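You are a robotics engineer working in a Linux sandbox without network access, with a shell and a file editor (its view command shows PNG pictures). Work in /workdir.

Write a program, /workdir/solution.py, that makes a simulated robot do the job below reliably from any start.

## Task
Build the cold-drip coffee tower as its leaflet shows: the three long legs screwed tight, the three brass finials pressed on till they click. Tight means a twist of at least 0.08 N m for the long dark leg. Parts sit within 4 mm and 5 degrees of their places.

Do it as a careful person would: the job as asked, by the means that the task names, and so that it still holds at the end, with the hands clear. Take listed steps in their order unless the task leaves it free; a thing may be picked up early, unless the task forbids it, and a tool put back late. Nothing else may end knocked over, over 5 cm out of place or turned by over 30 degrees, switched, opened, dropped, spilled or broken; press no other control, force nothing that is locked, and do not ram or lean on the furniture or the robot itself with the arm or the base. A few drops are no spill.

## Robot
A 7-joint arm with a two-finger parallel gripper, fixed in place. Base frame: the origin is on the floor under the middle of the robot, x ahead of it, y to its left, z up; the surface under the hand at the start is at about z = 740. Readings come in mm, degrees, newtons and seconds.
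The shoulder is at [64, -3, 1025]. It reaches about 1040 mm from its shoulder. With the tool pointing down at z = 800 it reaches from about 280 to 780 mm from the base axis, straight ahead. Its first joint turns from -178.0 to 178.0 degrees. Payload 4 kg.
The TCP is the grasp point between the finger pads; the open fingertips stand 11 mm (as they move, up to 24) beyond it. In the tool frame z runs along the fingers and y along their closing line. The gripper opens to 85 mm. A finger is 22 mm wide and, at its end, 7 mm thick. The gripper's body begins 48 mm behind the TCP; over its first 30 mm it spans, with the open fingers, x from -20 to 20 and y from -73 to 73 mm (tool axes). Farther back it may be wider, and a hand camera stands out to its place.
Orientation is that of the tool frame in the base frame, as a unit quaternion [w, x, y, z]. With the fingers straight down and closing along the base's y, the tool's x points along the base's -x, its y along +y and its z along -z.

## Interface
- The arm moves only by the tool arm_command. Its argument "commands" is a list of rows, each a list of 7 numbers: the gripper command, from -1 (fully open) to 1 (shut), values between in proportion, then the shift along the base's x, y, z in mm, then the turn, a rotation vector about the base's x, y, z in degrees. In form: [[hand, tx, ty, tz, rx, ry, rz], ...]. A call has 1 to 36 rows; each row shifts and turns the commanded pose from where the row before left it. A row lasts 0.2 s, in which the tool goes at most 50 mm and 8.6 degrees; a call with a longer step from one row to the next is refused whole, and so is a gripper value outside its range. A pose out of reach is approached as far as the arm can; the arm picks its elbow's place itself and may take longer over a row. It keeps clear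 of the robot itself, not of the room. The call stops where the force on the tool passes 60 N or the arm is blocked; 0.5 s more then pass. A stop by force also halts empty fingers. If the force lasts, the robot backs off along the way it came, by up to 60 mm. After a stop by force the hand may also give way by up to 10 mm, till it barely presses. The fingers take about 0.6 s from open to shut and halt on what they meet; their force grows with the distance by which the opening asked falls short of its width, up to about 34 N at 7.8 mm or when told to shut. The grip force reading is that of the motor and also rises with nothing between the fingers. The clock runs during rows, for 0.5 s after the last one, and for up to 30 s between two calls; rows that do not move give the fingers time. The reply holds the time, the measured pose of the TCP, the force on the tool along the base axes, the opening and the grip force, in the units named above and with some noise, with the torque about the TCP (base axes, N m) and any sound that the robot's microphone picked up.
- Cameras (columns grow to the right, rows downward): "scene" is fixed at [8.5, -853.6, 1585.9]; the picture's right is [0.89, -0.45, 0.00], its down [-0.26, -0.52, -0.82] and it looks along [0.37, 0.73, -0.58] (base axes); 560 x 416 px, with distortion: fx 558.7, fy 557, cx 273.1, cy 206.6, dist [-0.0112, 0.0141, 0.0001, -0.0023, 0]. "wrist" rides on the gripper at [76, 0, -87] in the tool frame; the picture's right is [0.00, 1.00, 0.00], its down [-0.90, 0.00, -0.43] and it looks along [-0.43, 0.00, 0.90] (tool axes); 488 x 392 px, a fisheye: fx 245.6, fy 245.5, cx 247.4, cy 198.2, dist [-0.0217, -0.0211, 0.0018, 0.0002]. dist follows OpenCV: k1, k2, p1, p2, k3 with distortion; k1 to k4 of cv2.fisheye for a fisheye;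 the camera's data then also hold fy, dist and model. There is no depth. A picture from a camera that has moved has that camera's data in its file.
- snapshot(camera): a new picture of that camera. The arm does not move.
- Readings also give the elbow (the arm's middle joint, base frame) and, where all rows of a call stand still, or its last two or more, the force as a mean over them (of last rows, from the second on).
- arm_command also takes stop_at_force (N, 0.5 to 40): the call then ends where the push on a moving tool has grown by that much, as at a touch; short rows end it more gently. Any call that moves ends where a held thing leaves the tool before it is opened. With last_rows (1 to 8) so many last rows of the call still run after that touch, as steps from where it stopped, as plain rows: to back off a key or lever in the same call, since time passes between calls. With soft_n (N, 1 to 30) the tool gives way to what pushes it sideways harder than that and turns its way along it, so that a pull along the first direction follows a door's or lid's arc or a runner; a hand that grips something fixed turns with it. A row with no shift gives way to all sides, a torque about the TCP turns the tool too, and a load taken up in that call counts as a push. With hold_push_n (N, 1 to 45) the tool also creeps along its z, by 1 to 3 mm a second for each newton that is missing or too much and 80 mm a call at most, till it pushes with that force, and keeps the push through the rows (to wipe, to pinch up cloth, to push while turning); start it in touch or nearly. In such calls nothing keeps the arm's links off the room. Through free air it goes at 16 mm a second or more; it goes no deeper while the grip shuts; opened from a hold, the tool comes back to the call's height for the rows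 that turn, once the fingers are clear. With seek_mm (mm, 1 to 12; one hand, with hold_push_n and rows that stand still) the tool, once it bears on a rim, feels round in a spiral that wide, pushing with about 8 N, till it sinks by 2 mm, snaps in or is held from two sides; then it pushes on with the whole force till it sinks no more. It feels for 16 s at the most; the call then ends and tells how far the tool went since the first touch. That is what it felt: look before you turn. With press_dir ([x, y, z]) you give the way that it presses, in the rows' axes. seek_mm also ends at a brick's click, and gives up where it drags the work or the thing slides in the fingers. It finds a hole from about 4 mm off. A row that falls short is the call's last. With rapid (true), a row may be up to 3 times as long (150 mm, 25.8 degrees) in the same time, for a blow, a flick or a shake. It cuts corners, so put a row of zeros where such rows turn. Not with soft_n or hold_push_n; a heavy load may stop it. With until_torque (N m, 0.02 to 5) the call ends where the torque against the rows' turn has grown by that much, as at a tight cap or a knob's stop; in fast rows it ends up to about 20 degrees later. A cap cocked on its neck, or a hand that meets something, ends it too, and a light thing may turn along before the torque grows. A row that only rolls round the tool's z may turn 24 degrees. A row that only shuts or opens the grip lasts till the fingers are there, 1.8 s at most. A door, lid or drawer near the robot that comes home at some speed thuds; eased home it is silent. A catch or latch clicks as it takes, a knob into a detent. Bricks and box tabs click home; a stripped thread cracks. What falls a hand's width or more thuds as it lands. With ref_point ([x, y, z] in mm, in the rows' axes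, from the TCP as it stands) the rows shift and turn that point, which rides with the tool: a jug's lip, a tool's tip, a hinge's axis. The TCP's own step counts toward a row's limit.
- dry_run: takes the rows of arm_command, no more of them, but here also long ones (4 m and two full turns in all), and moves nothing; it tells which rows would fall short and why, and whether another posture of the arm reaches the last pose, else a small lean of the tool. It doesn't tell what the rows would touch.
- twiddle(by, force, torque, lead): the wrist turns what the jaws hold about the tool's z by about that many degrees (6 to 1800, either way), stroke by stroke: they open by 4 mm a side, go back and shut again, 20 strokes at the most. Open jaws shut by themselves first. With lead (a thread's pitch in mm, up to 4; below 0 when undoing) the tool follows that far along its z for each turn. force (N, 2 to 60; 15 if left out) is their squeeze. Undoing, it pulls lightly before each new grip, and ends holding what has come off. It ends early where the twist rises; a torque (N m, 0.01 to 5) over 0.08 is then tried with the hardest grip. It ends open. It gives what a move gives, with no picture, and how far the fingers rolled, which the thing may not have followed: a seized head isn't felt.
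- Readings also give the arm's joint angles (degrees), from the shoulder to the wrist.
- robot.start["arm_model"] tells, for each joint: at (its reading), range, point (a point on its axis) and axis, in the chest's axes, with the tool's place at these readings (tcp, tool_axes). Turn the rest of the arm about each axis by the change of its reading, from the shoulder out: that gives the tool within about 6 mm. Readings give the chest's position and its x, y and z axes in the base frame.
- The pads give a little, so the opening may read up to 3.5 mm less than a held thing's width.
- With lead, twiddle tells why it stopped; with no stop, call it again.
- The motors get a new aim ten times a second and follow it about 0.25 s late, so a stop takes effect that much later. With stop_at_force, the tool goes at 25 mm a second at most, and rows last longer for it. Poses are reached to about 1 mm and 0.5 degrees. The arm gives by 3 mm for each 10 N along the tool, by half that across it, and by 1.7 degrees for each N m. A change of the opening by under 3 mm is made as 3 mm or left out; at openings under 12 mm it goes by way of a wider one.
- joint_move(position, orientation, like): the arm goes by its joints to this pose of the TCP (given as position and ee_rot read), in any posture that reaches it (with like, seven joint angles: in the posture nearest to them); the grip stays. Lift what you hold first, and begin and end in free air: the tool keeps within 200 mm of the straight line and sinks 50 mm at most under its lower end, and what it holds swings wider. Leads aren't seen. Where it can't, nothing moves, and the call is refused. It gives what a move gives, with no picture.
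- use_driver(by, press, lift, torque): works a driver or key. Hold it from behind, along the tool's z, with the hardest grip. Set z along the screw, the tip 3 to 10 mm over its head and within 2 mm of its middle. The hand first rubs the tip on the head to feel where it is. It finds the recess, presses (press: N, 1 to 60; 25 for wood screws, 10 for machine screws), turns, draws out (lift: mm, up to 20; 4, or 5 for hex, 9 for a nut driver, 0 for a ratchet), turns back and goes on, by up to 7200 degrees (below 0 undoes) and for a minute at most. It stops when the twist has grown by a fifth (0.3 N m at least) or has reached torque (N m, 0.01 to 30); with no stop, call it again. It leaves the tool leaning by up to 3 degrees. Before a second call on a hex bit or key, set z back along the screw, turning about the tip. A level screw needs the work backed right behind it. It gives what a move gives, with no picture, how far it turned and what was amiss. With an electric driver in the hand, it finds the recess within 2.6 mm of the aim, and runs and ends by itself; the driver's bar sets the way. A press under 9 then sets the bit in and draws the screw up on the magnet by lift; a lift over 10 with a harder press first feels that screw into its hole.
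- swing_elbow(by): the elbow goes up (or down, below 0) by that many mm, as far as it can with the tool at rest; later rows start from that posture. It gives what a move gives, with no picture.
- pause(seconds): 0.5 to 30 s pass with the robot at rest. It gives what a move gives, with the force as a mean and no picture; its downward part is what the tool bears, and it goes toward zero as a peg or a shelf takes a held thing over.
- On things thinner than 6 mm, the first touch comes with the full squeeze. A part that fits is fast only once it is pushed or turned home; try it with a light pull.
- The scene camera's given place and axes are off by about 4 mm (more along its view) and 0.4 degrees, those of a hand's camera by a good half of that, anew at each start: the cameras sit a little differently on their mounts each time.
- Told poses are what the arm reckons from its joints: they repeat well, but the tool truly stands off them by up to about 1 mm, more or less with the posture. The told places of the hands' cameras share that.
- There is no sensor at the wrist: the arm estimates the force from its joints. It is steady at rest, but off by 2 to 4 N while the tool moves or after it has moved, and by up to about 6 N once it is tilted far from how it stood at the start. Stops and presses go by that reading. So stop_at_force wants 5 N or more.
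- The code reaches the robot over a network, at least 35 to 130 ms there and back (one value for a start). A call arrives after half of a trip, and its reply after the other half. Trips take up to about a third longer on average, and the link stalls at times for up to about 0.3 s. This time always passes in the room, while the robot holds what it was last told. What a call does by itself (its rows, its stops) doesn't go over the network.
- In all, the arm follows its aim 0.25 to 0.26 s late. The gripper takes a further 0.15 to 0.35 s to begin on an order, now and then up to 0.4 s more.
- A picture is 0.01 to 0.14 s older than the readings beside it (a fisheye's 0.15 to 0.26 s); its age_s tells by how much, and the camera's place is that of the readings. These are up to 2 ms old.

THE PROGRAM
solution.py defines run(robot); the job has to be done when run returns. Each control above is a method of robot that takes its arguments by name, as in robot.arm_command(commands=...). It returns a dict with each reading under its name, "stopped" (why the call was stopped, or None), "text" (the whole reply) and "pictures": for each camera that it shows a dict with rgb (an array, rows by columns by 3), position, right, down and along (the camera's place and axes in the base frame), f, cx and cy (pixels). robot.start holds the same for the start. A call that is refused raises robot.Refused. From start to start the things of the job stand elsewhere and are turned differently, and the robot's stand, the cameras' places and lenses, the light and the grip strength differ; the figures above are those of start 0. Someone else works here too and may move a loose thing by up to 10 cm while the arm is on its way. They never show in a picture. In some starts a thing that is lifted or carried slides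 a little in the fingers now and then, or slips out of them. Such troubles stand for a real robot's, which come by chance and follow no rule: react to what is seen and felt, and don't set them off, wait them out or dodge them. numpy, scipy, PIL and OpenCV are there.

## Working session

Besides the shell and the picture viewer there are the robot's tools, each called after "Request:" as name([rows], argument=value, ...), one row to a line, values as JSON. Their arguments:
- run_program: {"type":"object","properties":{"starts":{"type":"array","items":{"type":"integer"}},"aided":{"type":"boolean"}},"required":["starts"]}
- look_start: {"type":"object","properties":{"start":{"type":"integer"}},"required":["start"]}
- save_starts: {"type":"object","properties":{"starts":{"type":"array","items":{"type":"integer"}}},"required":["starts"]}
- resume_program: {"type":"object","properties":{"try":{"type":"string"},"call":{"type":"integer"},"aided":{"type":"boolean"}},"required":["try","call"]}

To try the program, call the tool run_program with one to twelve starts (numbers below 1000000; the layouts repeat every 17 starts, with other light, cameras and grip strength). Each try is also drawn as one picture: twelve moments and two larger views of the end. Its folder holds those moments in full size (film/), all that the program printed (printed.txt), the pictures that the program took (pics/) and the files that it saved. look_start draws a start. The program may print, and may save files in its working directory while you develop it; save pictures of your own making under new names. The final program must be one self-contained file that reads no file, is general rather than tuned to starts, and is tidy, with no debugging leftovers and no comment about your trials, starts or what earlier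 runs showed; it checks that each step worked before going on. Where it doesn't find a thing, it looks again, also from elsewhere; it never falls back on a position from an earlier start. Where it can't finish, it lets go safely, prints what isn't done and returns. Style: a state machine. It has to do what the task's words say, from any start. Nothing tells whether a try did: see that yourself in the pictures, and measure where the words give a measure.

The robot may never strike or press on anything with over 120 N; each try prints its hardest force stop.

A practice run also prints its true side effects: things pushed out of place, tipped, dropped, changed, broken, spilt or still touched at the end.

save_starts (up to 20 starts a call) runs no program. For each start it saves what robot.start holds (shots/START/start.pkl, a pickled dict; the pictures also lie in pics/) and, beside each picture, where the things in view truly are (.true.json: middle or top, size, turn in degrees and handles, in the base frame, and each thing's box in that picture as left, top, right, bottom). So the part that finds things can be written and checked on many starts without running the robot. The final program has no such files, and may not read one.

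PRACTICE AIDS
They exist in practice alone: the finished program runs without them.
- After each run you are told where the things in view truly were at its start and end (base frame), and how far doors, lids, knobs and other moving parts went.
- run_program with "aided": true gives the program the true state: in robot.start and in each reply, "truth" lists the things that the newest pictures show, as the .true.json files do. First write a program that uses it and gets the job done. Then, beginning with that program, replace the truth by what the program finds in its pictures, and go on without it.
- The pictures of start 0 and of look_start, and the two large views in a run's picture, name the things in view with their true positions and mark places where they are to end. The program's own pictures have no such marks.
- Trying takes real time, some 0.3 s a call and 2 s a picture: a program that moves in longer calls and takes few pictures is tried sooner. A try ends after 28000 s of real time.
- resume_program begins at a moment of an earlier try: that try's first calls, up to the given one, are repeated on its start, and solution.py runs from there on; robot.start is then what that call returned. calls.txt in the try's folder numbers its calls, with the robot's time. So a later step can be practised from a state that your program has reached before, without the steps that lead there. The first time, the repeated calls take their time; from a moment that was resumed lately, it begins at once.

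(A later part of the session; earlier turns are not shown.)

Request:
run_program(starts=[0,5,6,9,14,3], aided=true)

```text
start 0: the program ran to its end; ended at 4264 s after 2008 calls; force stops 0; side effects: none; picture: runs/029_start0/film.png
truly, at the start (base frame, mm): walnut plate middle [385.0, 465.0, 762.0], turned -88.0 degrees; walnut plate middle [555.0, 470.0, 762.0], turned -88.0 degrees; short black post middle [587.0, 8.0, 806.0], turned -94.0 degrees; short black post middle [583.0, -47.0, 806.0], turned -94.0 degrees; short black post middle [580.0, -102.0, 806.0], turned -94.0 degrees; red banded beaker middle [362.0, 195.0, 777.0], turned 97.0 degrees; red funnel lid middle [372.0, -186.0, 747.0], turned 72.0 degrees; green flanged cylinder middle [458.0, 305.0, 769.0], turned 111.0 degrees; stalked filter disc middle [634.0, 105.0, 775.0], turned -26.0 degrees; blue banded tank middle [560.0, 342.0, 780.0], turned -13.0 degrees; blue tank lid middle [440.0, -94.0, 747.0], turned -66.0 degrees; valve pin middle [337.0, -9.0, 804.0], turned -118.0 degrees; long dark leg middle [657.0, 4.0, 824.0], turned -94.0 degrees; brass finial middle [291.0, -90.0, 750.0], turned 9.0 degrees; long dark leg middle [653.0, -51.0, 824.0], turned -94.0 degrees; brass finial middle [286.0, 94.0, 750.0], turned -138.0 degrees
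truly, at the end (base frame, mm): walnut plate middle [488.0, 145.0, 975.0], turned -91.0 degrees; walnut plate middle [487.0, 145.0, 882.0], turned -91.0 degrees; short black post middle [441.0, 85.0, 938.0], turned -19.0 degrees; short black post middle [442.0, 205.0, 938.0], turned -49.0 degrees; red banded beaker middle [476.0, 146.0, 800.0], turned 53.0 degrees; green flanged cylinder middle [477.0, 146.0, 895.0], turned 94.0 degrees; stalked filter disc middle [477.0, 146.0, 905.0], turned 96.0 degrees; blue banded tank middle [477.0, 145.0, 1003.0], turned -29.0 degrees; blue tank lid middle [485.0, 76.0, 770.0], turned 41.0 degrees; valve pin middle [337.0, -9.0, 804.0], turned -118.0 degrees; long dark leg middle [534.0, 145.0, 834.0], turned -107.0 degrees; brass finial middle [442.0, 205.0, 990.0], turned 54.0 degrees; long dark leg middle [440.0, 86.0, 834.0], turned -19.0 degrees; brass finial middle [441.0, 85.0, 990.0], turned -138.0 degrees; long dark leg middle [441.0, 206.0, 834.0], turned -49.0 degrees; brass finial middle [534.0, 145.0, 990.0], turned -74.0 degrees

start 5: the program ran to its end; ended at 3323 s after 1703 calls; force stops 0; side effects: none; picture: runs/029_start5/film.png
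truly, at the start (base frame, mm): walnut plate middle [378.0, 504.0, 762.0], turned -86.0 degrees; walnut plate middle [548.0, 515.0, 762.0], turned -86.0 degrees; short black post middle [513.0, 13.0, 806.0], turned -91.0 degrees; short black post middle [512.0, -42.0, 806.0], turned -91.0 degrees; short black post middle [510.0, -97.0, 806.0], turned -91.0 degrees; red banded beaker middle [503.0, 360.0, 777.0], turned 71.0 degrees; red funnel lid middle [350.0, 118.0, 747.0], turned 116.0 degrees; green flanged cylinder middle [399.0, 209.0, 769.0], turned 8.0 degrees; stalked filter disc middle [596.0, -169.0, 775.0], turned -166.0 degrees; blue banded tank middle [409.0, 356.0, 780.0], turned 162.0 degrees; blue tank lid middle [425.0, -150.0, 747.0], turned -87.0 degrees; valve pin middle [413.0, 1.0, 804.0], turned -63.0 degrees; long dark leg middle [582.0, 12.0, 824.0], turned -91.0 degrees; brass finial middle [429.0, 144.0, 750.0], turned -75.0 degrees; long dark leg middle [581.0, -43.0, 824.0], turned -91.0 degrees; brass finial middle [321.0, -139.0, 750.0], turned -115.0 degrees
truly, at the end (base frame, mm): walnut plate middle [538.0, 195.0, 975.0], turned 90.0 degrees; walnut plate middle [538.0, 196.0, 882.0], turned -90.0 degrees; short black post middle [584.0, 196.0, 938.0], turned -135.0 degrees; short black post middle [491.0, 135.0, 938.0], turned -17.0 degrees; short black post middle [490.0, 255.0, 938.0], turned -47.0 degrees; red banded beaker middle [526.0, 195.0, 800.0], turned 27.0 degrees; green flanged cylinder middle [526.0, 196.0, 895.0], turned -39.0 degrees; stalked filter disc middle [526.0, 197.0, 905.0], turned -136.0 degrees; blue banded tank middle [526.0, 195.0, 1003.0], turned 136.0 degrees; blue tank lid middle [527.0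, 195.0, 1045.0], turned -59.0 degrees; valve pin middle [527.0, 195.0, 1017.0], turned -47.0 degrees; long dark leg middle [584.0, 196.0, 834.0], turned -113.0 degrees; brass finial middle [490.0, 255.0, 990.0], turned 13.0 degrees; long dark leg middle [491.0, 135.0, 834.0], turned -15.0 degrees; brass finial middle [491.0, 135.0, 990.0], turned -69.0 degrees; long dark leg middle [490.0, 255.0, 834.0], turned -46.0 degrees

start 6: the program ran to its end; ended at 3170 s after 1476 calls; force stops 0; side effects: none; picture: runs/029_start6/film.png
truly, at the start (base frame, mm): walnut plate middle [453.0, 411.0, 762.0], turned -90.0 degrees; walnut plate middle [623.0, 410.0, 762.0], turned -90.0 degrees; short black post middle [582.0, -37.0, 806.0], turned -94.0 degrees; short black post middle [578.0, -92.0, 806.0], turned -94.0 degrees; short black post middle [575.0, -147.0, 806.0], turned -94.0 degrees; red banded beaker middle [516.0, 260.0, 777.0], turned -85.0 degrees; red funnel lid middle [450.0, -166.0, 747.0], turned 107.0 degrees; green flanged cylinder middle [411.0, 283.0, 769.0], turned -110.0 degrees; stalked filter disc middle [664.0, 49.0, 775.0], turned 22.0 degrees; blue banded tank middle [374.0, 123.0, 780.0], turned 113.0 degrees; blue tank lid middle [359.0, -257.0, 747.0], turned 112.0 degrees; valve pin middle [358.0, -102.0, 804.0], turned -98.0 degrees; long dark leg middle [652.0, -41.0, 824.0], turned -94.0 degrees; brass finial middle [578.0, -233.0, 750.0], turned 41.0 degrees; long dark leg middle [648.0, -96.0, 824.0], turned -94.0 degrees; brass finial middle [321.0, 4.0, 750.0], turned -171.0 degrees
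truly, at the end (base frame, mm): walnut plate middle [536.0, 96.0, 882.0], turned -90.0 degrees; walnut plate middle [624.0, 414.0, 762.0], turned -92.0 degrees; short black post middle [602.0, 256.0, 792.0], turned -124.0 degrees; short black post middle [583.0, 96.0, 938.0], turned -19.0 degrees; short black post middle [489.0, 36.0, 938.0], turned -78.0 degrees; red banded beaker middle [525.0, 96.0, 800.0], turned -56.0 degrees; red funnel lid middle [526.0, 96.0, 839.0], turned 137.0 degrees; green flanged cylinder middle [525.0, 96.0, 895.0], turned -139.0 degrees; stalked filter disc middle [525.0, 96.0, 905.0], turned 31.0 degrees; blue banded tank middle [374.0, 123.0, 780.0], turned 113.0 degrees; blue tank lid middle [359.0, -257.0, 747.0], turned 112.0 degrees; valve pin middle [358.0, -102.0, 804.0], turned -98.0 degrees; long dark leg middle [583.0, 96.0, 834.0], turned -36.0 degrees; brass finial middle [578.0, -233.0, 750.0], turned 41.0 degrees; long dark leg middle [490.0, 36.0, 834.0], turned -34.0 degrees; brass finial middle [321.0, 4.0, 750.0], turned -171.0 degrees

start 9: the program ran to its end; ended at 4474 s after 2121 calls; force stops 0; side effects: tower finial on the floor; picture: runs/029_start9/film.png
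truly, at the start (base frame, mm): walnut plate middle [538.0, 521.0, 762.0], turned -99.0 degrees; walnut plate middle [706.0, 495.0, 762.0], turned -99.0 degrees; short black post middle [670.0, 43.0, 806.0], turned -101.0 degrees; short black post middle [659.0, -11.0, 806.0], turned -101.0 degrees; short black post middle [649.0, -65.0, 806.0], turned -101.0 degrees; red banded beaker middle [735.0, 346.0, 777.0], turned 84.0 degrees; red funnel lid middle [629.0, -182.0, 747.0], turned -27.0 degrees; green flanged cylinder middle [611.0, 332.0, 769.0], turned 168.0 degrees; stalked filter disc middle [817.0, -67.0, 775.0], turned -2.0 degrees; blue banded tank middle [491.0, 366.0, 780.0], turned 173.0 degrees; blue tank lid middle [463.0, -97.0, 747.0], turned 171.0 degrees; valve pin middle [492.0, 114.0, 804.0], turned -89.0 degrees; long dark leg middle [738.0, 30.0, 824.0], turned -101.0 degrees; brass finial middle [516.0, 224.0, 750.0], turned 79.0 degrees; long dark leg middle [728.0, -25.0, 824.0], turned -101.0 degrees; brass finial middle [749.0, 156.0, 750.0], turned 69.0 degrees
truly, at the end (base frame, mm): walnut plate middle [637.0, 196.0, 975.0], turned -90.0 degrees; walnut plate middle [637.0, 195.0, 882.0], turned -90.0 degrees; short black post middle [683.0, 195.0, 938.0], turned -145.0 degrees; short black post middle [590.0, 135.0, 938.0], turned -131.0 degrees; short black post middle [590.0, 256.0, 938.0], turned -71.0 degrees; red banded beaker middle [626.0, 196.0, 800.0], turned 100.0 degrees; red funnel lid middle [626.0, 196.0, 839.0], turned -13.0 degrees; green flanged cylinder middle [626.0, 196.0, 895.0], turned 94.0 degrees; stalked filter disc middle [626.0, 196.0, 905.0], turned 8.0 degrees; blue banded tank middle [491.0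, 366.0, 780.0], turned 173.0 degrees; blue tank lid middle [463.0, -97.0, 747.0], turned 171.0 degrees; valve pin middle [492.0, 114.0, 804.0], turned -89.0 degrees; long dark leg middle [683.0, 195.0, 834.0], turned -78.0 degrees; long dark leg middle [590.0, 136.0, 834.0], turned -131.0 degrees; brass finial middle [590.0, 135.0, 990.0], turned 57.0 degrees; long dark leg middle [590.0, 256.0, 834.0], turned -72.0 degrees

start 14: the program ran to its end; ended at 2899 s after 1415 calls; force stops 0; side effects: none; picture: runs/029_start14/film.png
truly, at the start (base frame, mm): walnut plate middle [455.0, 389.0, 762.0], turned -91.0 degrees; walnut plate middle [625.0, 386.0, 762.0], turned -91.0 degrees; short black post middle [596.0, -46.0, 806.0], turned -83.0 degrees; short black post middle [603.0, -101.0, 806.0], turned -83.0 degrees; short black post middle [610.0, -155.0, 806.0], turned -83.0 degrees; red banded beaker middle [650.0, 246.0, 777.0], turned 172.0 degrees; red funnel lid middle [465.0, -307.0, 747.0], turned 110.0 degrees; green flanged cylinder middle [409.0, 116.0, 769.0], turned 30.0 degrees; stalked filter disc middle [847.0, -121.0, 775.0], turned -1.0 degrees; blue banded tank middle [474.0, 261.0, 780.0], turned -170.0 degrees; blue tank lid middle [429.0, -184.0, 747.0], turned 175.0 degrees; valve pin middle [439.0, -99.0, 804.0], turned -76.0 degrees; long dark leg middle [665.0, -37.0, 824.0], turned -83.0 degrees; brass finial middle [457.0, 15.0, 750.0], turned 114.0 degrees; long dark leg middle [672.0, -92.0, 824.0], turned -83.0 degrees; brass finial middle [517.0, -113.0, 750.0], turned 40.0 degrees
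truly, at the end (base frame, mm): walnut plate middle [587.0, 94.0, 975.0], turned -90.0 degrees; walnut plate middle [587.0, 95.0, 882.0], turned -90.0 degrees; short black post middle [633.0, 95.0, 938.0], turned -9.0 degrees; short black post middle [540.0, 35.0, 938.0], turned -31.0 degrees; short black post middle [540.0, 155.0, 938.0], turned -55.0 degrees; red banded beaker middle [575.0, 95.0, 800.0], turned 112.0 degrees; green flanged cylinder middle [576.0, 95.0, 895.0], turned 29.0 degrees; blue banded tank middle [575.0, 95.0, 1003.0], turned 174.0 degrees; blue tank lid middle [576.0, 94.0, 1045.0], turned -123.0 degrees; valve pin middle [576.0, 95.0, 1017.0], turned 166.0 degrees; long dark leg middle [633.0, 95.0, 834.0], turned -23.0 degrees; brass finial middle [633.0, 95.0, 990.0], turned 38.0 degrees; long dark leg middle [540.0, 35.0, 834.0], turned -78.0 degrees; brass finial middle [540.0, 35.0, 990.0], turned 10.0 degrees; long dark leg middle [540.0, 155.0, 834.0], turned -53.0 degrees; brass finial middle [540.0, 155.0, 990.0], turned 15.0 degrees

start 3: the program ran to its end; ended at 3943 s after 1852 calls; force stops 0; side effects: none; picture: runs/029_start3/film.png
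truly, at the start (base frame, mm): walnut plate middle [462.0, 553.0, 762.0], turned -91.0 degrees; walnut plate middle [632.0, 550.0, 762.0], turned -91.0 degrees; short black post middle [592.0, 135.0, 806.0], turned -84.0 degrees; short black post middle [597.0, 81.0, 806.0], turned -84.0 degrees; short black post middle [603.0, 26.0, 806.0], turned -84.0 degrees; red banded beaker middle [463.0, 424.0, 777.0], turned 179.0 degrees; red funnel lid middle [398.0, -58.0, 747.0], turned -87.0 degrees; green flanged cylinder middle [422.0, 185.0, 769.0], turned -99.0 degrees; stalked filter disc middle [507.0, 64.0, 775.0], turned -122.0 degrees; blue banded tank middle [410.0, 284.0, 780.0], turned 158.0 degrees; blue tank lid middle [682.0, -64.0, 747.0], turned 143.0 degrees; valve pin middle [412.0, 70.0, 804.0], turned -97.0 degrees; long dark leg middle [662.0, 142.0, 824.0], turned -84.0 degrees; brass finial middle [814.0, 160.0, 750.0], turned 113.0 degrees; long dark leg middle [667.0, 88.0, 824.0], turned -84.0 degrees; brass finial middle [748.0, 343.0, 750.0], turned -172.0 degrees
truly, at the end (base frame, mm): walnut plate middle [587.0, 296.0, 975.0], turned -90.0 degrees; walnut plate middle [586.0, 295.0, 882.0], turned -90.0 degrees; short black post middle [633.0, 295.0, 938.0], turned -9.0 degrees; short black post middle [540.0, 235.0, 938.0], turned -58.0 degrees; short black post middle [540.0, 355.0, 938.0], turned -54.0 degrees; red banded beaker middle [575.0, 295.0, 800.0], turned 135.0 degrees; green flanged cylinder middle [575.0, 295.0, 895.0], turned -128.0 degrees; blue banded tank middle [410.0, 284.0, 780.0], turned 158.0 degrees; blue tank lid middle [682.0, -64.0, 747.0], turned 143.0 degrees; valve pin middle [412.0, 70.0, 804.0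], turned -97.0 degrees; long dark leg middle [633.0, 295.0, 834.0], turned -113.0 degrees; brass finial middle [540.0, 235.0, 990.0], turned 128.0 degrees; long dark leg middle [540.0, 235.0, 834.0], turned -115.0 degrees; brass finial middle [633.0, 295.0, 990.0], turned 174.0 degrees; long dark leg middle [540.0, 355.0, 834.0], turned -54.0 degrees; brass finial middle [578.0, 129.0, 764.0], turned -113.0 degrees
```

```bash
cd /workdir; for s in 0 5 6 9 14 3; do echo == $s; grep -E '^>>|^DROP|^real|Error' runs/029_start$s/log.txt | grep -v "dropped$" | cut -c1-120 | uniq -c | cut -c5- ; done
```

```text
== 0
  1 DROP 0 long leg from [623.3  53.1 785.9] 
  1 DROP 7 filter disc from [599.9 117.6 897.8] thud
  1 DROP 11 walnut plate from [ 451.9  323.4 1007.6] 
  1 DROP 12 brass finial from [ 443.1  166.  1011.4] thud
  1 DROP 16 blue lid from [ 481.7   54.3 1055.2] thud
 12 >> trouble with part 17: the hand cannot get at the blue lid
  1 >> not done: blue lid, valve pin
  1 real 3812.955021381378 calls 2008 MB 563
== 5
  1 DROP 0 long leg from [589.7  95.2 793.5] 
  1 >> trouble with part 1: the seat is not to be felt where it should be
  1 DROP 4 red funnel lid from [407.5 143.8 876.2] thud
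  2 >> trouble with part 11: the seat is not to be felt where it should be
  1 >> trouble with part 11: the arm was stopped on its way: stopped in row 3: the held thing left the tool; the commanded p
  1 DROP 11 walnut plate from [ 500.8  292.8 1021.8] 
  1 DROP 13 brass finial from [445.  142.7 986.5] snapthud
  1 DROP 16 blue lid from [ 522.4   56.  1005.2] thud
  1 >> the tower is built
  1 real 2966.9860968589783 calls 1703 MB 562
== 6
  1 DROP 0 long leg from [615.1  41.6 793.1] 
  1 DROP 3 red banded beaker from [520.9 230.8 895.6] thud
  1 >> trouble with part 9: the arm was stopped on its way: stopped in row 8: the held thing left the tool; the commanded po
  1 >> trouble with part 9: the short post is not where it was
 13 >> trouble with part 11: no short post is to be seen
  1 >> not done: short post, walnut plate, brass finial, brass finial, brass finial, blue banded tank, blue lid, valve pin
  1 real 3054.5321843624115 calls 1476 MB 561
== 9
  1 >> trouble with part 1: the brass finial is not where it was
  1 DROP 0 long leg from [727.9  73.  798. ] 
  1 DROP 6 green flanged cylinder from [626.3 226.4 920. ] 
  1 DROP 10 short post from [642.1  99.7 918.5] thud
  1 DROP 13 brass finial from [ 551.4  190.6 1009.7] snapthud, thud, thud, thud
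  1 >> trouble with part 14: the brass finial is not where it was
  4 >> trouble with part 15: the brass finial is not where it was
  1 >> trouble with part 15: the fingers did not close on the brass finial
  4 >> trouble with part 15: the brass finial is not where it was
  1 >> trouble with part 15: the fingers did not close on the brass finial
  3 >> trouble with part 15: the brass finial is not where it was
  1 >> not done: brass finial, blue banded tank, blue lid, valve pin
  1 real 3890.650985479355 calls 2121 MB 570
== 14
  1 DROP 1 long leg from [614.  -26.2 870.3] thud
  1 DROP 7 filter disc from [669.4  45.7 918.2] thud
  1 DROP 11 walnut plate from [ 559.1  171.6 1021.5] 
  1 >> trouble with part 12: the hand cannot get at the walnut plate
  1 DROP 14 brass finial from [ 471.6 -161.9  791.7] snap
  1 >> trouble with part 17: the blue lid is not where it was
  1 DROP 17 valve pin from [ 553.6   43.9 1084. ] thud, thud
  1 >> the tower is built
  1 real 2671.3940460681915 calls 1415 MB 568
== 3
  1 DROP 0 long leg from [658.4 170.4 797.4] 
  1 DROP 5 walnut plate from [616.3 459.7 870. ] 
  1 DROP 9 short post from [573.3 159.9 858.6] 
  1 DROP 13 brass finial from [546.3 116.5 890.7] snapthud
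  1 >> trouble with part 14: the brass finial is not where it was
 13 >> trouble with part 15: the brass finial is not where it was
  1 >> not done: brass finial, blue banded tank, blue lid, valve pin
  1 real 3443.4330220222473 calls 1852 MB 561
```

```bash
cd /workdir; ls; ls runs | tail -20; wc -l src/*.py
```

```text
dev
pics
runs
shots
solution.py
src
start0
tmp
025_start1
025_start12
025_start16
025_start3
025_start4
025_start8
027_start10
027_start11
027_start13
027_start15
027_start2
027_start7
028_start16
028_start4
029_start0
029_start14
029_start3
029_start5
029_start6
029_start9
    94 src/a_head.py
   376 src/b_shapes.py
   282 src/c_sight.py
   223 src/d_arm.py
   289 src/e_scene.py
   252 src/f_plan.py
   528 src/g_job.py
  2044 total
```

```bash
cd /workdir; cat src/a_head.py src/b_shapes.py
```

```text
"""Builds the cold-drip coffee tower. Lengths are in mm, angles in degrees, forces in newtons."""
from contextlib import suppress
from copy import copy
from dataclasses import dataclass, field, replace
from itertools import product

import cv2
import numpy as np
from scipy.ndimage import gaussian_filter1d
from scipy.spatial import Delaunay
from scipy.spatial.transform import Rotation

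UP = np.array([0.0, 0.0, 1.0])
TABLE = 740.0


class Trouble(Exception):
    """Something did not go as intended; the message says what was seen or felt."""


# ---------------------------------------------------------------- geometry

def unit(v):
    v = np.asarray(v, float)
    return v / (np.linalg.norm(v, axis=-1, keepdims=True) + 1e-12)


def wrap(angle):
    return (angle + 180.0) % 360.0 - 180.0


def heading(angle):
    a = np.radians(angle)
    return np.stack([np.cos(a), np.sin(a), 0 * a], -1)


def bearing(v):
    v = np.asarray(v, float)
    return np.degrees(np.arctan2(v[..., 1], v[..., 0]))


def turn(vector):
    """The rotation matrix of a rotation vector."""
    return Rotation.from_rotvec(vector, degrees=True).as_matrix()


def turn_vector(matrix):
    return Rotation.from_matrix(matrix).as_rotvec(degrees=True)


def pointing_down(yaw, lean=0.0):
    """Tool axes with the camera's side toward `yaw` and the fingers swung that way by `lean`."""
    return turn(UP * yaw) @ turn([0, -lean, 0]) @ np.diag([1.0, -1.0, -1.0])


@dataclass
class Pose:
    p: np.ndarray
    R: np.ndarray = field(default_factory=lambda: np.eye(3))

    def __post_init__(self):
        self.p = np.array(self.p, float)

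    def __call__(self, points):
        return np.asarray(points, float) @ self.R.T + self.p

    def __matmul__(self, other):
        return Pose(self(other.p), self.R @ other.R)

    def inverse(self):
        return Pose(-self.p @ self.R, self.R.T)

    def moved(self, shift):
        return Pose(self.p + shift, self.R)

    def at_height(self, z):
        return Pose([self.p[0], self.p[1], z], self.R)

    @property
    def yaw(self):
        return float(bearing(self.R[:, 0]))

    @property
    def tilt(self):
        return float(np.degrees(np.arccos(np.clip(self.R[2, 2], -1, 1))))


def standing(x, y, z, yaw=0.0):
    return Pose([x, y, z], turn(UP * yaw))


def tipped(tilt):
    return Pose((0, 0, 0), turn([0, tilt, 0]))


# ---------------------------------------------------------------- shapes of the things

@dataclass
class Solid:
    """An upright block with rounded corners; with no half-sides it is a cylinder. One can see through its `hole`."""
    low: float
    high: float
    radius: float = 0.0
    half: tuple = (0.0, 0.0)
    centre: tuple = (0.0, 0.0)
    hole: float = 0.0

    def beside(self, points):
        """How far points lie outside of the block's footprint."""
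        x, y = (np.abs(points[..., k] - self.centre[k]) - self.half[k] for k in (0, 1))
        return np.sqrt(np.maximum(x, 0) ** 2 + np.maximum(y, 0) ** 2) + np.minimum(np.maximum(x, y), 0) - self.radius

    def hides(self, points, depth=0.0):
        """Which points lie inside the block by more than that depth."""
        return ((points[..., 2] > self.low + depth) & (points[..., 2] < self.high - depth) & (self.beside(points) < -depth)
                & (np.hypot(points[..., 0], points[..., 1]) >= self.hole + depth * (self.hole > 0)))

    def corners(self):
        return np.array([(*(np.multiply((i, j), self.half) + self.centre), z)
                         for i, j, z in product((1, -1), (1, -1), (self.low, self.high))])

    def skin(self, step=10.0):
        """Points on the block's walls and on its two ends."""
        if self.radius:
            outline = self.radius * heading(np.linspace(0, 360, max(8, int(6.3 * self.radius / step)), False))[:, :2]
        else:
            corners = np.array([(1, 1), (-1, 1), (-1, -1), (1, -1), (1, 1)]) * self.half
            outline = np.vstack([np.linspace(a, b, int(np.linalg.norm(b - a) / step) + 1, False)
                                 for a, b in zip(corners, corners[1:])])
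        levels = np.linspace(self.low, self.high, int((self.high - self.low) / step) + 2)
        rings = [(1.0, z) for z in levels] + [(k, z) for k in (0.66, 0.33) for z in (self.low, self.high)]
        return np.vstack([np.c_[outline * k + self.centre, np.full(len(outline), z)] for k, z in rings])


def block(x0, x1, y0, y1, low, high, hole=0.0):
    return Solid(low, high, half=((x1 - x0) / 2, (y1 - y0) / 2), centre=((x0 + x1) / 2, (y0 + y1) / 2), hole=hole)


def tube(low, high, radius, wall=2.5):
    return Solid(low, high, radius, hole=radius - wall)


def skin_of(solids, step=9.0):
    return np.vstack([solid.skin(step) for solid in solids])


# The outlines below give, for an eye at some place, points on an edge with the edge's direction and outward side.

@dataclass
class Hull:
    """The silhouette of the convex hull of some points, as far as it lies under the height `below`."""
    colour: str
    points: np.ndarray
    count: int
    below: float = np.inf

    def edge(self, eye):
        rays = self.points - eye
        sight = unit(rays.mean(0))
        across = unit(np.cross(sight, (0.6, 0.8, 0.01)))
        flat = rays @ np.array([across, np.cross(sight, across)]).T / np.maximum(rays @ sight, 5)[:, None]
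        order = cv2.convexHull((1000 * flat).astype(np.float32), returnPoints=False)[:, 0]
        order = np.r_[order, order[0]]
        run = np.r_[0, np.cumsum(np.linalg.norm(np.diff(flat[order], axis=0), axis=1))]
        side, share = np.divmod(np.interp((np.arange(self.count) + 0.5) / self.count * run[-1], run, range(len(run))), 1)
        first, last = self.points[order[side.astype(int)]], self.points[order[side.astype(int) + 1]]
        points, along = first + share[:, None] * (last - first), unit(last - first)
        out = unit(np.cross(along, points - eye))
        out *= np.sign(((points - self.points.mean(0)) * out).sum(1))[:, None]
        keep = points[:, 2] < self.below
        return points[keep], along[keep], out[keep]


def lathe(*profile, centre=(0.0, 0.0), step=7.5):
    """Points on circles, each given as (radius, height)."""
    return np.vstack([radius * heading(np.arange(0, 360, step)) + (*centre, z) for radius, z in profile])


@dataclass
class Bore:
    """The outline of a round hole; a blind one shows only from below."""
    colour: str
    radius: float
    low: float
    high: float
    centre: tuple = (0.0, 0.0)
    blind: bool = False

    def edge(self, eye):
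        out = heading(np.linspace(0, 360, int(np.clip(2 * self.radius, 12, 56)), False))
        points = self.radius * out + (*self.centre, 0.0)
        points[:, 2] = np.where(((eye - points) * out).sum(1) < 0, self.low, self.high)
        if self.blind and unit(eye)[2] > -0.25:
            points = out = np.zeros((0, 3))
        return points, np.cross(UP, out), -out


@dataclass
class Band:
    """A thin coloured line round a glass."""
    colour: str
    radius: float
    height: float

    def edge(self, eye):
        out = heading(np.linspace(0, 360, 60, False))
        return self.radius * out + self.height * UP, np.cross(UP, out), out


def ring(inner, outer, centres=((0.0, 0.0),)):
    def region(xy):
        distances = [np.linalg.norm(xy - centre, axis=-1) for centre in centres]
        return np.any([(d >= inner) & (d <= outer) for d in distances], axis=0)
    return region


def rim_of(solid, inner, outer):
    def region(xy):
        distance = solid.beside(xy)
        return (distance >= inner) & (distance <= outer)
    return region


@dataclass(eq=False)
class Kind:
    """How a kind of thing is built, from the middle of its underside, and how it is told from others.

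    Each clue is (colour, height, region, share): so large a share of the region has that colour.
    """
    name: str
    solids: list
    outlines: list
    clues: list
    rests_at: float = TABLE
    turns: int = 0

    @property
    def height(self):
        return max(solid.high for solid in self.solids)

    @property
    def reach(self):
        return max(solid.radius + max(np.abs(solid.centre) + solid.half) for solid in self.solids)

    def resting(self, tilt, yaw=0.0, level=0.0):
        """Its pose when it lies at that tilt on a level plane, with its middle over the origin."""
        x, z = tipped(tilt)((0, 0, self.height / 2))[0], tipped(tilt)(skin_of(self.solids))[:, 2].min()
        return standing(0, 0, level, yaw) @ tipped(tilt).moved((-x, 0, -z))


STUDS = ((58.0, 0.0), (-35.0, -60.0), (-35.0, 60.0))
BASE_SLAB = block(-62.4, 85.5, -85.0, 85.0, 8.0, 21.2)
PLATE_SLAB = block(-49.8, 73.0, -74.9, 74.9, 0.0, 8.2, hole=24.0)
RACK_SLAB = block(-58.0, 58.0, -82.0, 82.0, 0.0, 14.0)
STAND_SLAB = block(-30.0, 30.0, -30.0, 30.0, 0.0, 12.0)
BEHIND_LEAFLET = block(110.0, 380.0, -270.0, 270.0, 0.0, 1.0)

BASE = Kind(
    "base", [BASE_SLAB, tube(23, 31, 34)] + [Solid(23, 34, 2.5, centre=stud) for stud in STUDS],
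    [Hull("grey", BASE_SLAB.corners(), 100), Hull("brass", lathe((33.8, 23), (33.8, 30.6)), 56), Bore("brass", 31, 23, 30.6)]
    + [Hull("brass", lathe((2.5, 23), (2.5, 34.2), centre=stud), 16) for stud in STUDS],
    [("brass", 27, ring(30, 34), 0.7), ("grey", 23, ring(40, 54), 0.8), ("grey", 23, rim_of(BASE_SLAB, -14, -4), 0.95),
     ("table", 16, rim_of(BASE_SLAB, 6, 16), 0.9)], turns=360)
RACK = Kind(
    "rack", [RACK_SLAB] + [Solid(14, 26, 3, centre=peg) for peg in product((-35, 35), (-55, 0, 55))],
    [Hull("wood", RACK_SLAB.corners(), 80)],
    [("wood", 14, rim_of(RACK_SLAB, -14, -3), 0.9), ("wood", 14, rim_of(RACK_SLAB, -60, -14), 0.6),
     ("table", 10, rim_of(RACK_SLAB, 6, 16), 0.85)], turns=180)
STAND = Kind(
    "stand", [STAND_SLAB, Solid(12, 72, 8)], [Hull("wood", STAND_SLAB.corners(), 60)],
    [("wood", 12, rim_of(STAND_SLAB, -14, -3), 0.9), ("table", 8, rim_of(STAND_SLAB, 6, 14), 0.85),
     ("wood", 55, ring(0, 5), 0.7)], turns=90)
REST = Kind("shelf rest", [block(-148, 148, y - 5, y + 5, 0, 18) for y in (-42, 42)] + [block(-7, 7, -37, 37, 0, 12)], [], [])
LEAFLET = Kind(
    "leaflet", [block(32 * k - 4, 32 * k + 32, -215, 215, 0, 66 * (k + 1)) for k in range(4)] + [BEHIND_LEAFLET], [],
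    [("not table", 0, rim_of(block(6, 30, -200, 200, 0, 0), -99, 0), 0.98),
     ("white", 0, rim_of(block(2, 14, -200, 200, 0, 0), -99, 0), 0.7),
     ("table", 0, rim_of(block(-30, -6, -200, 200, 0, 0), -99, 0), 0.9),
     ("table", 0, ring(0, 10, ((6, -228), (6, 228))), 0.8)], turns=360)
PLATE = Kind(
    "walnut plate", [PLATE_SLAB],
    [Hull("walnut", PLATE_SLAB.corners(), 100), Bore("walnut", 24.1, 0, 8.2)]
    + [Bore("walnut", 4.5, 8, 8, stud) for stud in STUDS],
    [("walnut", 8, rim_of(PLATE_SLAB, -14, -3), 0.98), ("not walnut", 5, ring(0, 19), 0.95),
     ("walnut", 8, ring(29, 44), 0.95), ("not walnut", 5, rim_of(PLATE_SLAB, 5, 15), 0.95)], 758.0, 360)
LEG = Kind(
    "long leg", [Solid(0, 115, 9), Solid(115, 141, 4)],
    [Hull("dark", lathe((8.85, 0), (8.85, 115)), 56, 114.9), Hull("brass", lathe((3.85, 119), (3.85, 137.7), (2.2, 141)), 20)],
    [("walnut", 108, ring(0, 5), 0.7), ("dark", 70, ring(0, 5), 0.8), ("dark", 30, ring(0, 5), 0.8),
     ("brass", 132, ring(0, 2.5), 0.5), ("not walnut", 90, ring(16, 22), 0.6)], 754.0)
POST = Kind(
    "short post", [Solid(0, 85, 9), Solid(85, 104, 4)],
    [Hull("black", lathe((8.8, 0), (8.8, 85)), 50, 84.9), Hull("brass", lathe((3.85, 87), (3.85, 100), (2.2, 104)), 18)],
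    [("black", 72, ring(0, 5), 0.7), ("black", 45, ring(0, 5), 0.7), ("black", 20, ring(0, 5), 0.7),
     ("brass", 98, ring(0, 2.5), 0.4), ("not black", 60, ring(16, 22), 0.6)], 754.0)
BEAKER = Kind(
    "red banded beaker", [tube(0, 75, 29)], [Band("red line", 29.0, 62.9)],
    [("red line", 63, ring(27.5, 30.5), 0.45), ("not red line", 63, ring(0, 22), 0.9),
     ("not red", 63, ring(20, 36), 0.8), ("table", 20, ring(40, 54), 0.6)])
TANK = Kind(
    "blue banded tank", [tube(0, 12, 23.5), tube(12, 80, 30)], [Band("blue line", 30.0, 67.0)],
    [("blue line", 67, ring(28.5, 31.5), 0.45), ("not table", 10, ring(0, 20), 0.6),
     ("not blue", 12, ring(0, 26), 0.8), ("table", 20, ring(40, 54), 0.6)])
CYLINDER = Kind(
    "green flanged cylinder", [tube(0, 58, 23.3), tube(20, 24, 29, 6)], [Hull("green", lathe((29, 20.1), (29, 24.1)), 60)],
    [("green", 22, ring(24, 28.5), 0.6), ("not green", 22, ring(34, 40), 0.9), ("not green", 22, ring(0, 16), 0.8)])
RED_LID = Kind(
    "red funnel lid", [Solid(0, 6, 26), Solid(6, 15, 29)],
    [Hull("red", lathe((26.2, 0), (29.1, 11), (29.1, 15)), 60), Bore("red", 5.9, 0, 0)],
    [("red", 13, ring(12, 26), 0.95), ("not red", 11, ring(35, 42), 0.9), ("table", 11, ring(37, 44), 0.3)])
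BLUE_LID = Kind(
    "blue lid", [Solid(0, 6, 26), Solid(6, 15, 30)],
    [Hull("blue", lathe((26, 0), (30, 12), (30, 14.5)), 60), Bore("blue", 3.4, 13, 13)],
    [("blue", 15, ring(9, 27), 0.95), ("not blue", 11, ring(36, 43), 0.9), ("table", 11, ring(38, 45), 0.3)])
FILTER = Kind(
    "filter disc", [Solid(0, 6, 19), Solid(6, 56, 1.5), Solid(56, 70, 6.5)],
    [Hull("white", lathe((19.3, 5), (19.3, 5.5)), 44), Hull("not table", lathe((6.5, 56), (6.5, 70)), 24)],
    [("white", 5, ring(5, 16), 0.85), ("not white", 5, ring(23, 29), 0.9), ("table", 5, ring(24, 30), 0.6)])
FINIAL = Kind(
    "brass finial", [Solid(0, 20, 9.5)], [Hull("shiny brass", lathe((9.15, 0), (9.15, 12.5), (7.8, 17.5), (5.8, 20)), 36)],
    [("brass", 10, ring(0, 7), 0.85), ("not brass", 10, ring(16, 22), 0.9), ("table", 10, ring(17, 24), 0.6)])
VALVE = Kind(
    "valve pin", [Solid(0, 88, 2.5), Solid(88, 105, 9)],
    [Hull("brass", lathe((9, 88), (9, 103), (7, 105)), 36), Hull("not table", lathe((2.5, 4), (2.5, 80)), 30, 79.9)],
    [("brass", 97, ring(0, 6), 0.8), ("not brass", 97, ring(15, 21), 0.6), ("wood", 0, ring(14, 26), 0.8)], 752.0)


def spine(low, high, aside=0.0):
    """Points along a thing's axis, or that far to both sides of it."""
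    return np.array([(0, y, z) for z in np.linspace(low, high, int((high - low) / 14) + 3) for y in {aside, -aside}])


def hoop(radius, height):
    return lathe((radius, height), step=24)


HOLDERS = {LEG: RACK, POST: RACK, VALVE: STAND, PLATE: REST}

# The flat things that a part can fall onto, with the height of their tops.
BOARDS = {BASE: 23.0, RACK: 14.0, STAND: 12.0, REST: 18.0, PLATE: 8.2}

# The tilts at which a part that has fallen comes to rest.
TILTS = {LEG: (90,), POST: (90,), BEAKER: (90, 180), TANK: (90, 180), CYLINDER: (99, 71, 180), FILTER: (102,),
         FINIAL: (90, 180), VALVE: (86, 180), RED_LID: (180,), BLUE_LID: (180,), PLATE: ()}
PROPPED = (15, 30, 55, 75, 90, 105, 125, 160)

# Colours that show whichever way up a part is, as (colour, points, share of the points that have it).
PAINT = {
    LEG: [("walnut", spine(6, 110), 0.7), ("dark", spine(6, 110), 0.85), ("brass", spine(121, 137), 0.5),
          ("not walnut", spine(6, 110, 18), 0.7)],
    POST: [("black", spine(5, 80), 0.75), ("brass", spine(90, 100), 0.4), ("not black", spine(5, 80, 18), 0.7)],
    BEAKER: [("red line", hoop(29, 63), 0.45), ("glass", spine(6, 50, 12), 0.7), ("not red", spine(6, 70, 12), 0.8)],
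    TANK: [("blue line", hoop(30, 67), 0.45), ("glass", spine(16, 55, 12), 0.7), ("not blue", spine(6, 55, 12), 0.8)],
    CYLINDER: [("green", hoop(26.5, 22), 0.55), ("not green", hoop(38, 22), 0.8), ("glass", spine(34, 54, 10), 0.6)],
    FILTER: [("white", hoop(11, 4), 0.8), ("not white", hoop(28, 4), 0.7), ("not table", spine(59, 67), 0.8),
             ("wire", spine(14, 52), 0.5)],
    FINIAL: [("shiny brass", spine(4, 15, 4), 0.8), ("not brass", spine(-4, 24, 18), 0.85)],
    VALVE: [("shiny brass", spine(91, 102, 4), 0.8), ("not brass", spine(84, 108, 18), 0.8), ("wire", spine(4, 78), 0.5),
            ("not brass", spine(20, 70, 10), 0.8)],
    RED_LID: [("red", hoop(19, 8), 0.95), ("not red", hoop(39, 8), 0.9)],
    BLUE_LID: [("blue", hoop(19, 8), 0.95), ("not blue", hoop(40, 8), 0.9)],
    PLATE: [("walnut", hoop(36, 8), 0.95), ("not walnut", hoop(14, 4), 0.9),
            ("walnut", block(-43, 66, -68, 68, 8, 8).skin(30)[:18], 0.95),
            ("not walnut", block(-59, 82, -84, 84, 4, 4).skin(30)[:22], 0.85)],
}

# Outlines that help to tell one end of a fallen part from the other.
ENDS = {
    BEAKER: [Hull("glass", lathe((28.7, 0), (28.7, 75)), 60)], TANK: [Hull("glass", lathe((23, 0), (30, 12), (30, 80)), 60)],
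    CYLINDER: [Hull("glass", lathe((23, 0), (23, 58)), 50)],
    FILTER: [Hull("wire", lathe((1.5, 10), (1.5, 54)), 24), Hull("white", lathe((19.2, 0), (19.2, 0.5)), 44)],
    FINIAL: [Bore("shiny brass", 4.2, 0, 0, blind=True)],
}

# Outlines that show when a part is in its seat, where these are not its usual ones.
SEATED = {FILTER: [Hull("white", lathe((6.3, 69.9), (6.3, 70)), 30)]}

# The colours and the outlines of glasses that stand upside down, when their bands hardly show.
UPTURNED = {
    BEAKER: ([("glass", hoop(23, 0), 0.85), ("glass", hoop(10, 0), 0.85), ("not glass", hoop(38, 0), 0.75)],
             [Hull("glass", lathe((28.2, 0), (28.2, 3)), 60), *BEAKER.outlines]),
    TANK: ([("steel", hoop(16, 0), 0.95), ("not steel", hoop(32, 0), 0.7), ("glass", hoop(28, 14), 0.4)],
           [Hull("steel", lathe((21.5, 0), (21.5, 0.3)), 60)]),
}


def attitudes(kind, tilt, level, step):
    """The poses of a part that rests at that tilt, with its mark over the origin."""
    pose = kind.resting(tilt, 0.0, level)
    pose = pose.moved(Thing(kind, pose).mark * (-1, -1, 0))
    return [standing(0, 0, 0, yaw) @ pose for yaw in (np.arange(0, 360, step) if kind.turns or tilt % 180 else (0,))]


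@dataclass(eq=False)
class Thing:
    """A thing of some kind in some pose; `shown_by` holds outlines that stand in for its usual ones."""
    kind: Kind
    pose: Pose
    shown_by: list = None

    @property
    def upturned(self):
        return self.kind in UPTURNED and self.pose.tilt > 170

    @property
    def paint(self):
        return UPTURNED[self.kind][0] if self.upturned else PAINT[self.kind]

    @property
    def outlines(self):
        return UPTURNED[self.kind][1] if self.upturned else self.shown_by or self.kind.outlines

    @property
    def middle(self):
        return self.pose((0, 0, self.kind.height / 2))

    @property
    def mark(self):
        """Where a part's most telling colour is."""
        return self.pose(PAINT[self.kind][0][1].mean(0))

    @property
    def skin(self):
        return self.pose(skin_of(self.kind.solids))

    @property
    def upright(self):
        return self.pose.tilt < 45

    def apart_from(self, things):
        return all(np.linalg.norm(thing.middle - self.middle) > 15 for thing in things)

    def straighten(self):
        """Drops a slight tilt, and rolls a round thing about its axis till its y is level."""
        if self.pose.tilt < min(5, 150 / self.kind.reach):
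            self.pose = standing(*self.middle - self.kind.height / 2 * UP, self.pose.yaw)
        elif not self.kind.turns:
            self.pose = standing(*self.pose.p, bearing(self.pose.R[:, 2])) @ tipped(self.pose.tilt)

    def obstacles(self):
        """Upright solids that take in the thing, each with its frame."""
        if self.pose.tilt < 6:
            return [(standing(*self.pose.p, self.pose.yaw), solid) for solid in self.kind.solids]
        frame = standing(*self.pose.p, bearing(self.pose.R[:, 2]))
        skins = [(frame.inverse() @ self.pose)(solid.skin()) for solid in self.kind.solids]
        return [(frame, block(*np.c_[points.min(0), points.max(0)].ravel())) for points in skins]

    def beside(self, places):
        """How far places lie outside of the thing's footprint."""
        points = np.insert(places[..., :2], 2, TABLE, axis=-1)
        return np.min([solid.beside(frame.inverse()(points)) for frame, solid in self.obstacles()], axis=0)


def fingertips(opening):
    """How far the fingertips stand beyond the TCP."""
    return np.sqrt(57.15 ** 2 - (opening / 2 - 5.44) ** 2) - 32.9


def hand_solids(opening):
    """The gripper and its camera in the tool's frame."""
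    pad, tip = opening / 2, fingertips(opening)
    solids = [Solid(-360, -255, 65), Solid(-255, -100, 47), Solid(-100, -72, 38), block(-30, 30, -42, 42, -100, -70),
              block(30, 92, -16, 16, -125, -80), block(30, 82, -48, 48, -172, -130), block(-56, -30, -25, 25, -125, -78)]
    for side in (1, -1):
        for depth, inner, outer, low, high in ((11, pad, pad + 8, tip - 30, tip), (13, pad, pad + 19, tip - 42, tip - 30),
                                               (20, pad + 2, pad + 31, tip - 60, tip - 40),
                                               (20, 10, max(pad + 31, 52), -95, tip - 60)):
            solids.append(block(-depth, depth, *sorted((side * inner, side * outer)), low, high))
    return solids
```

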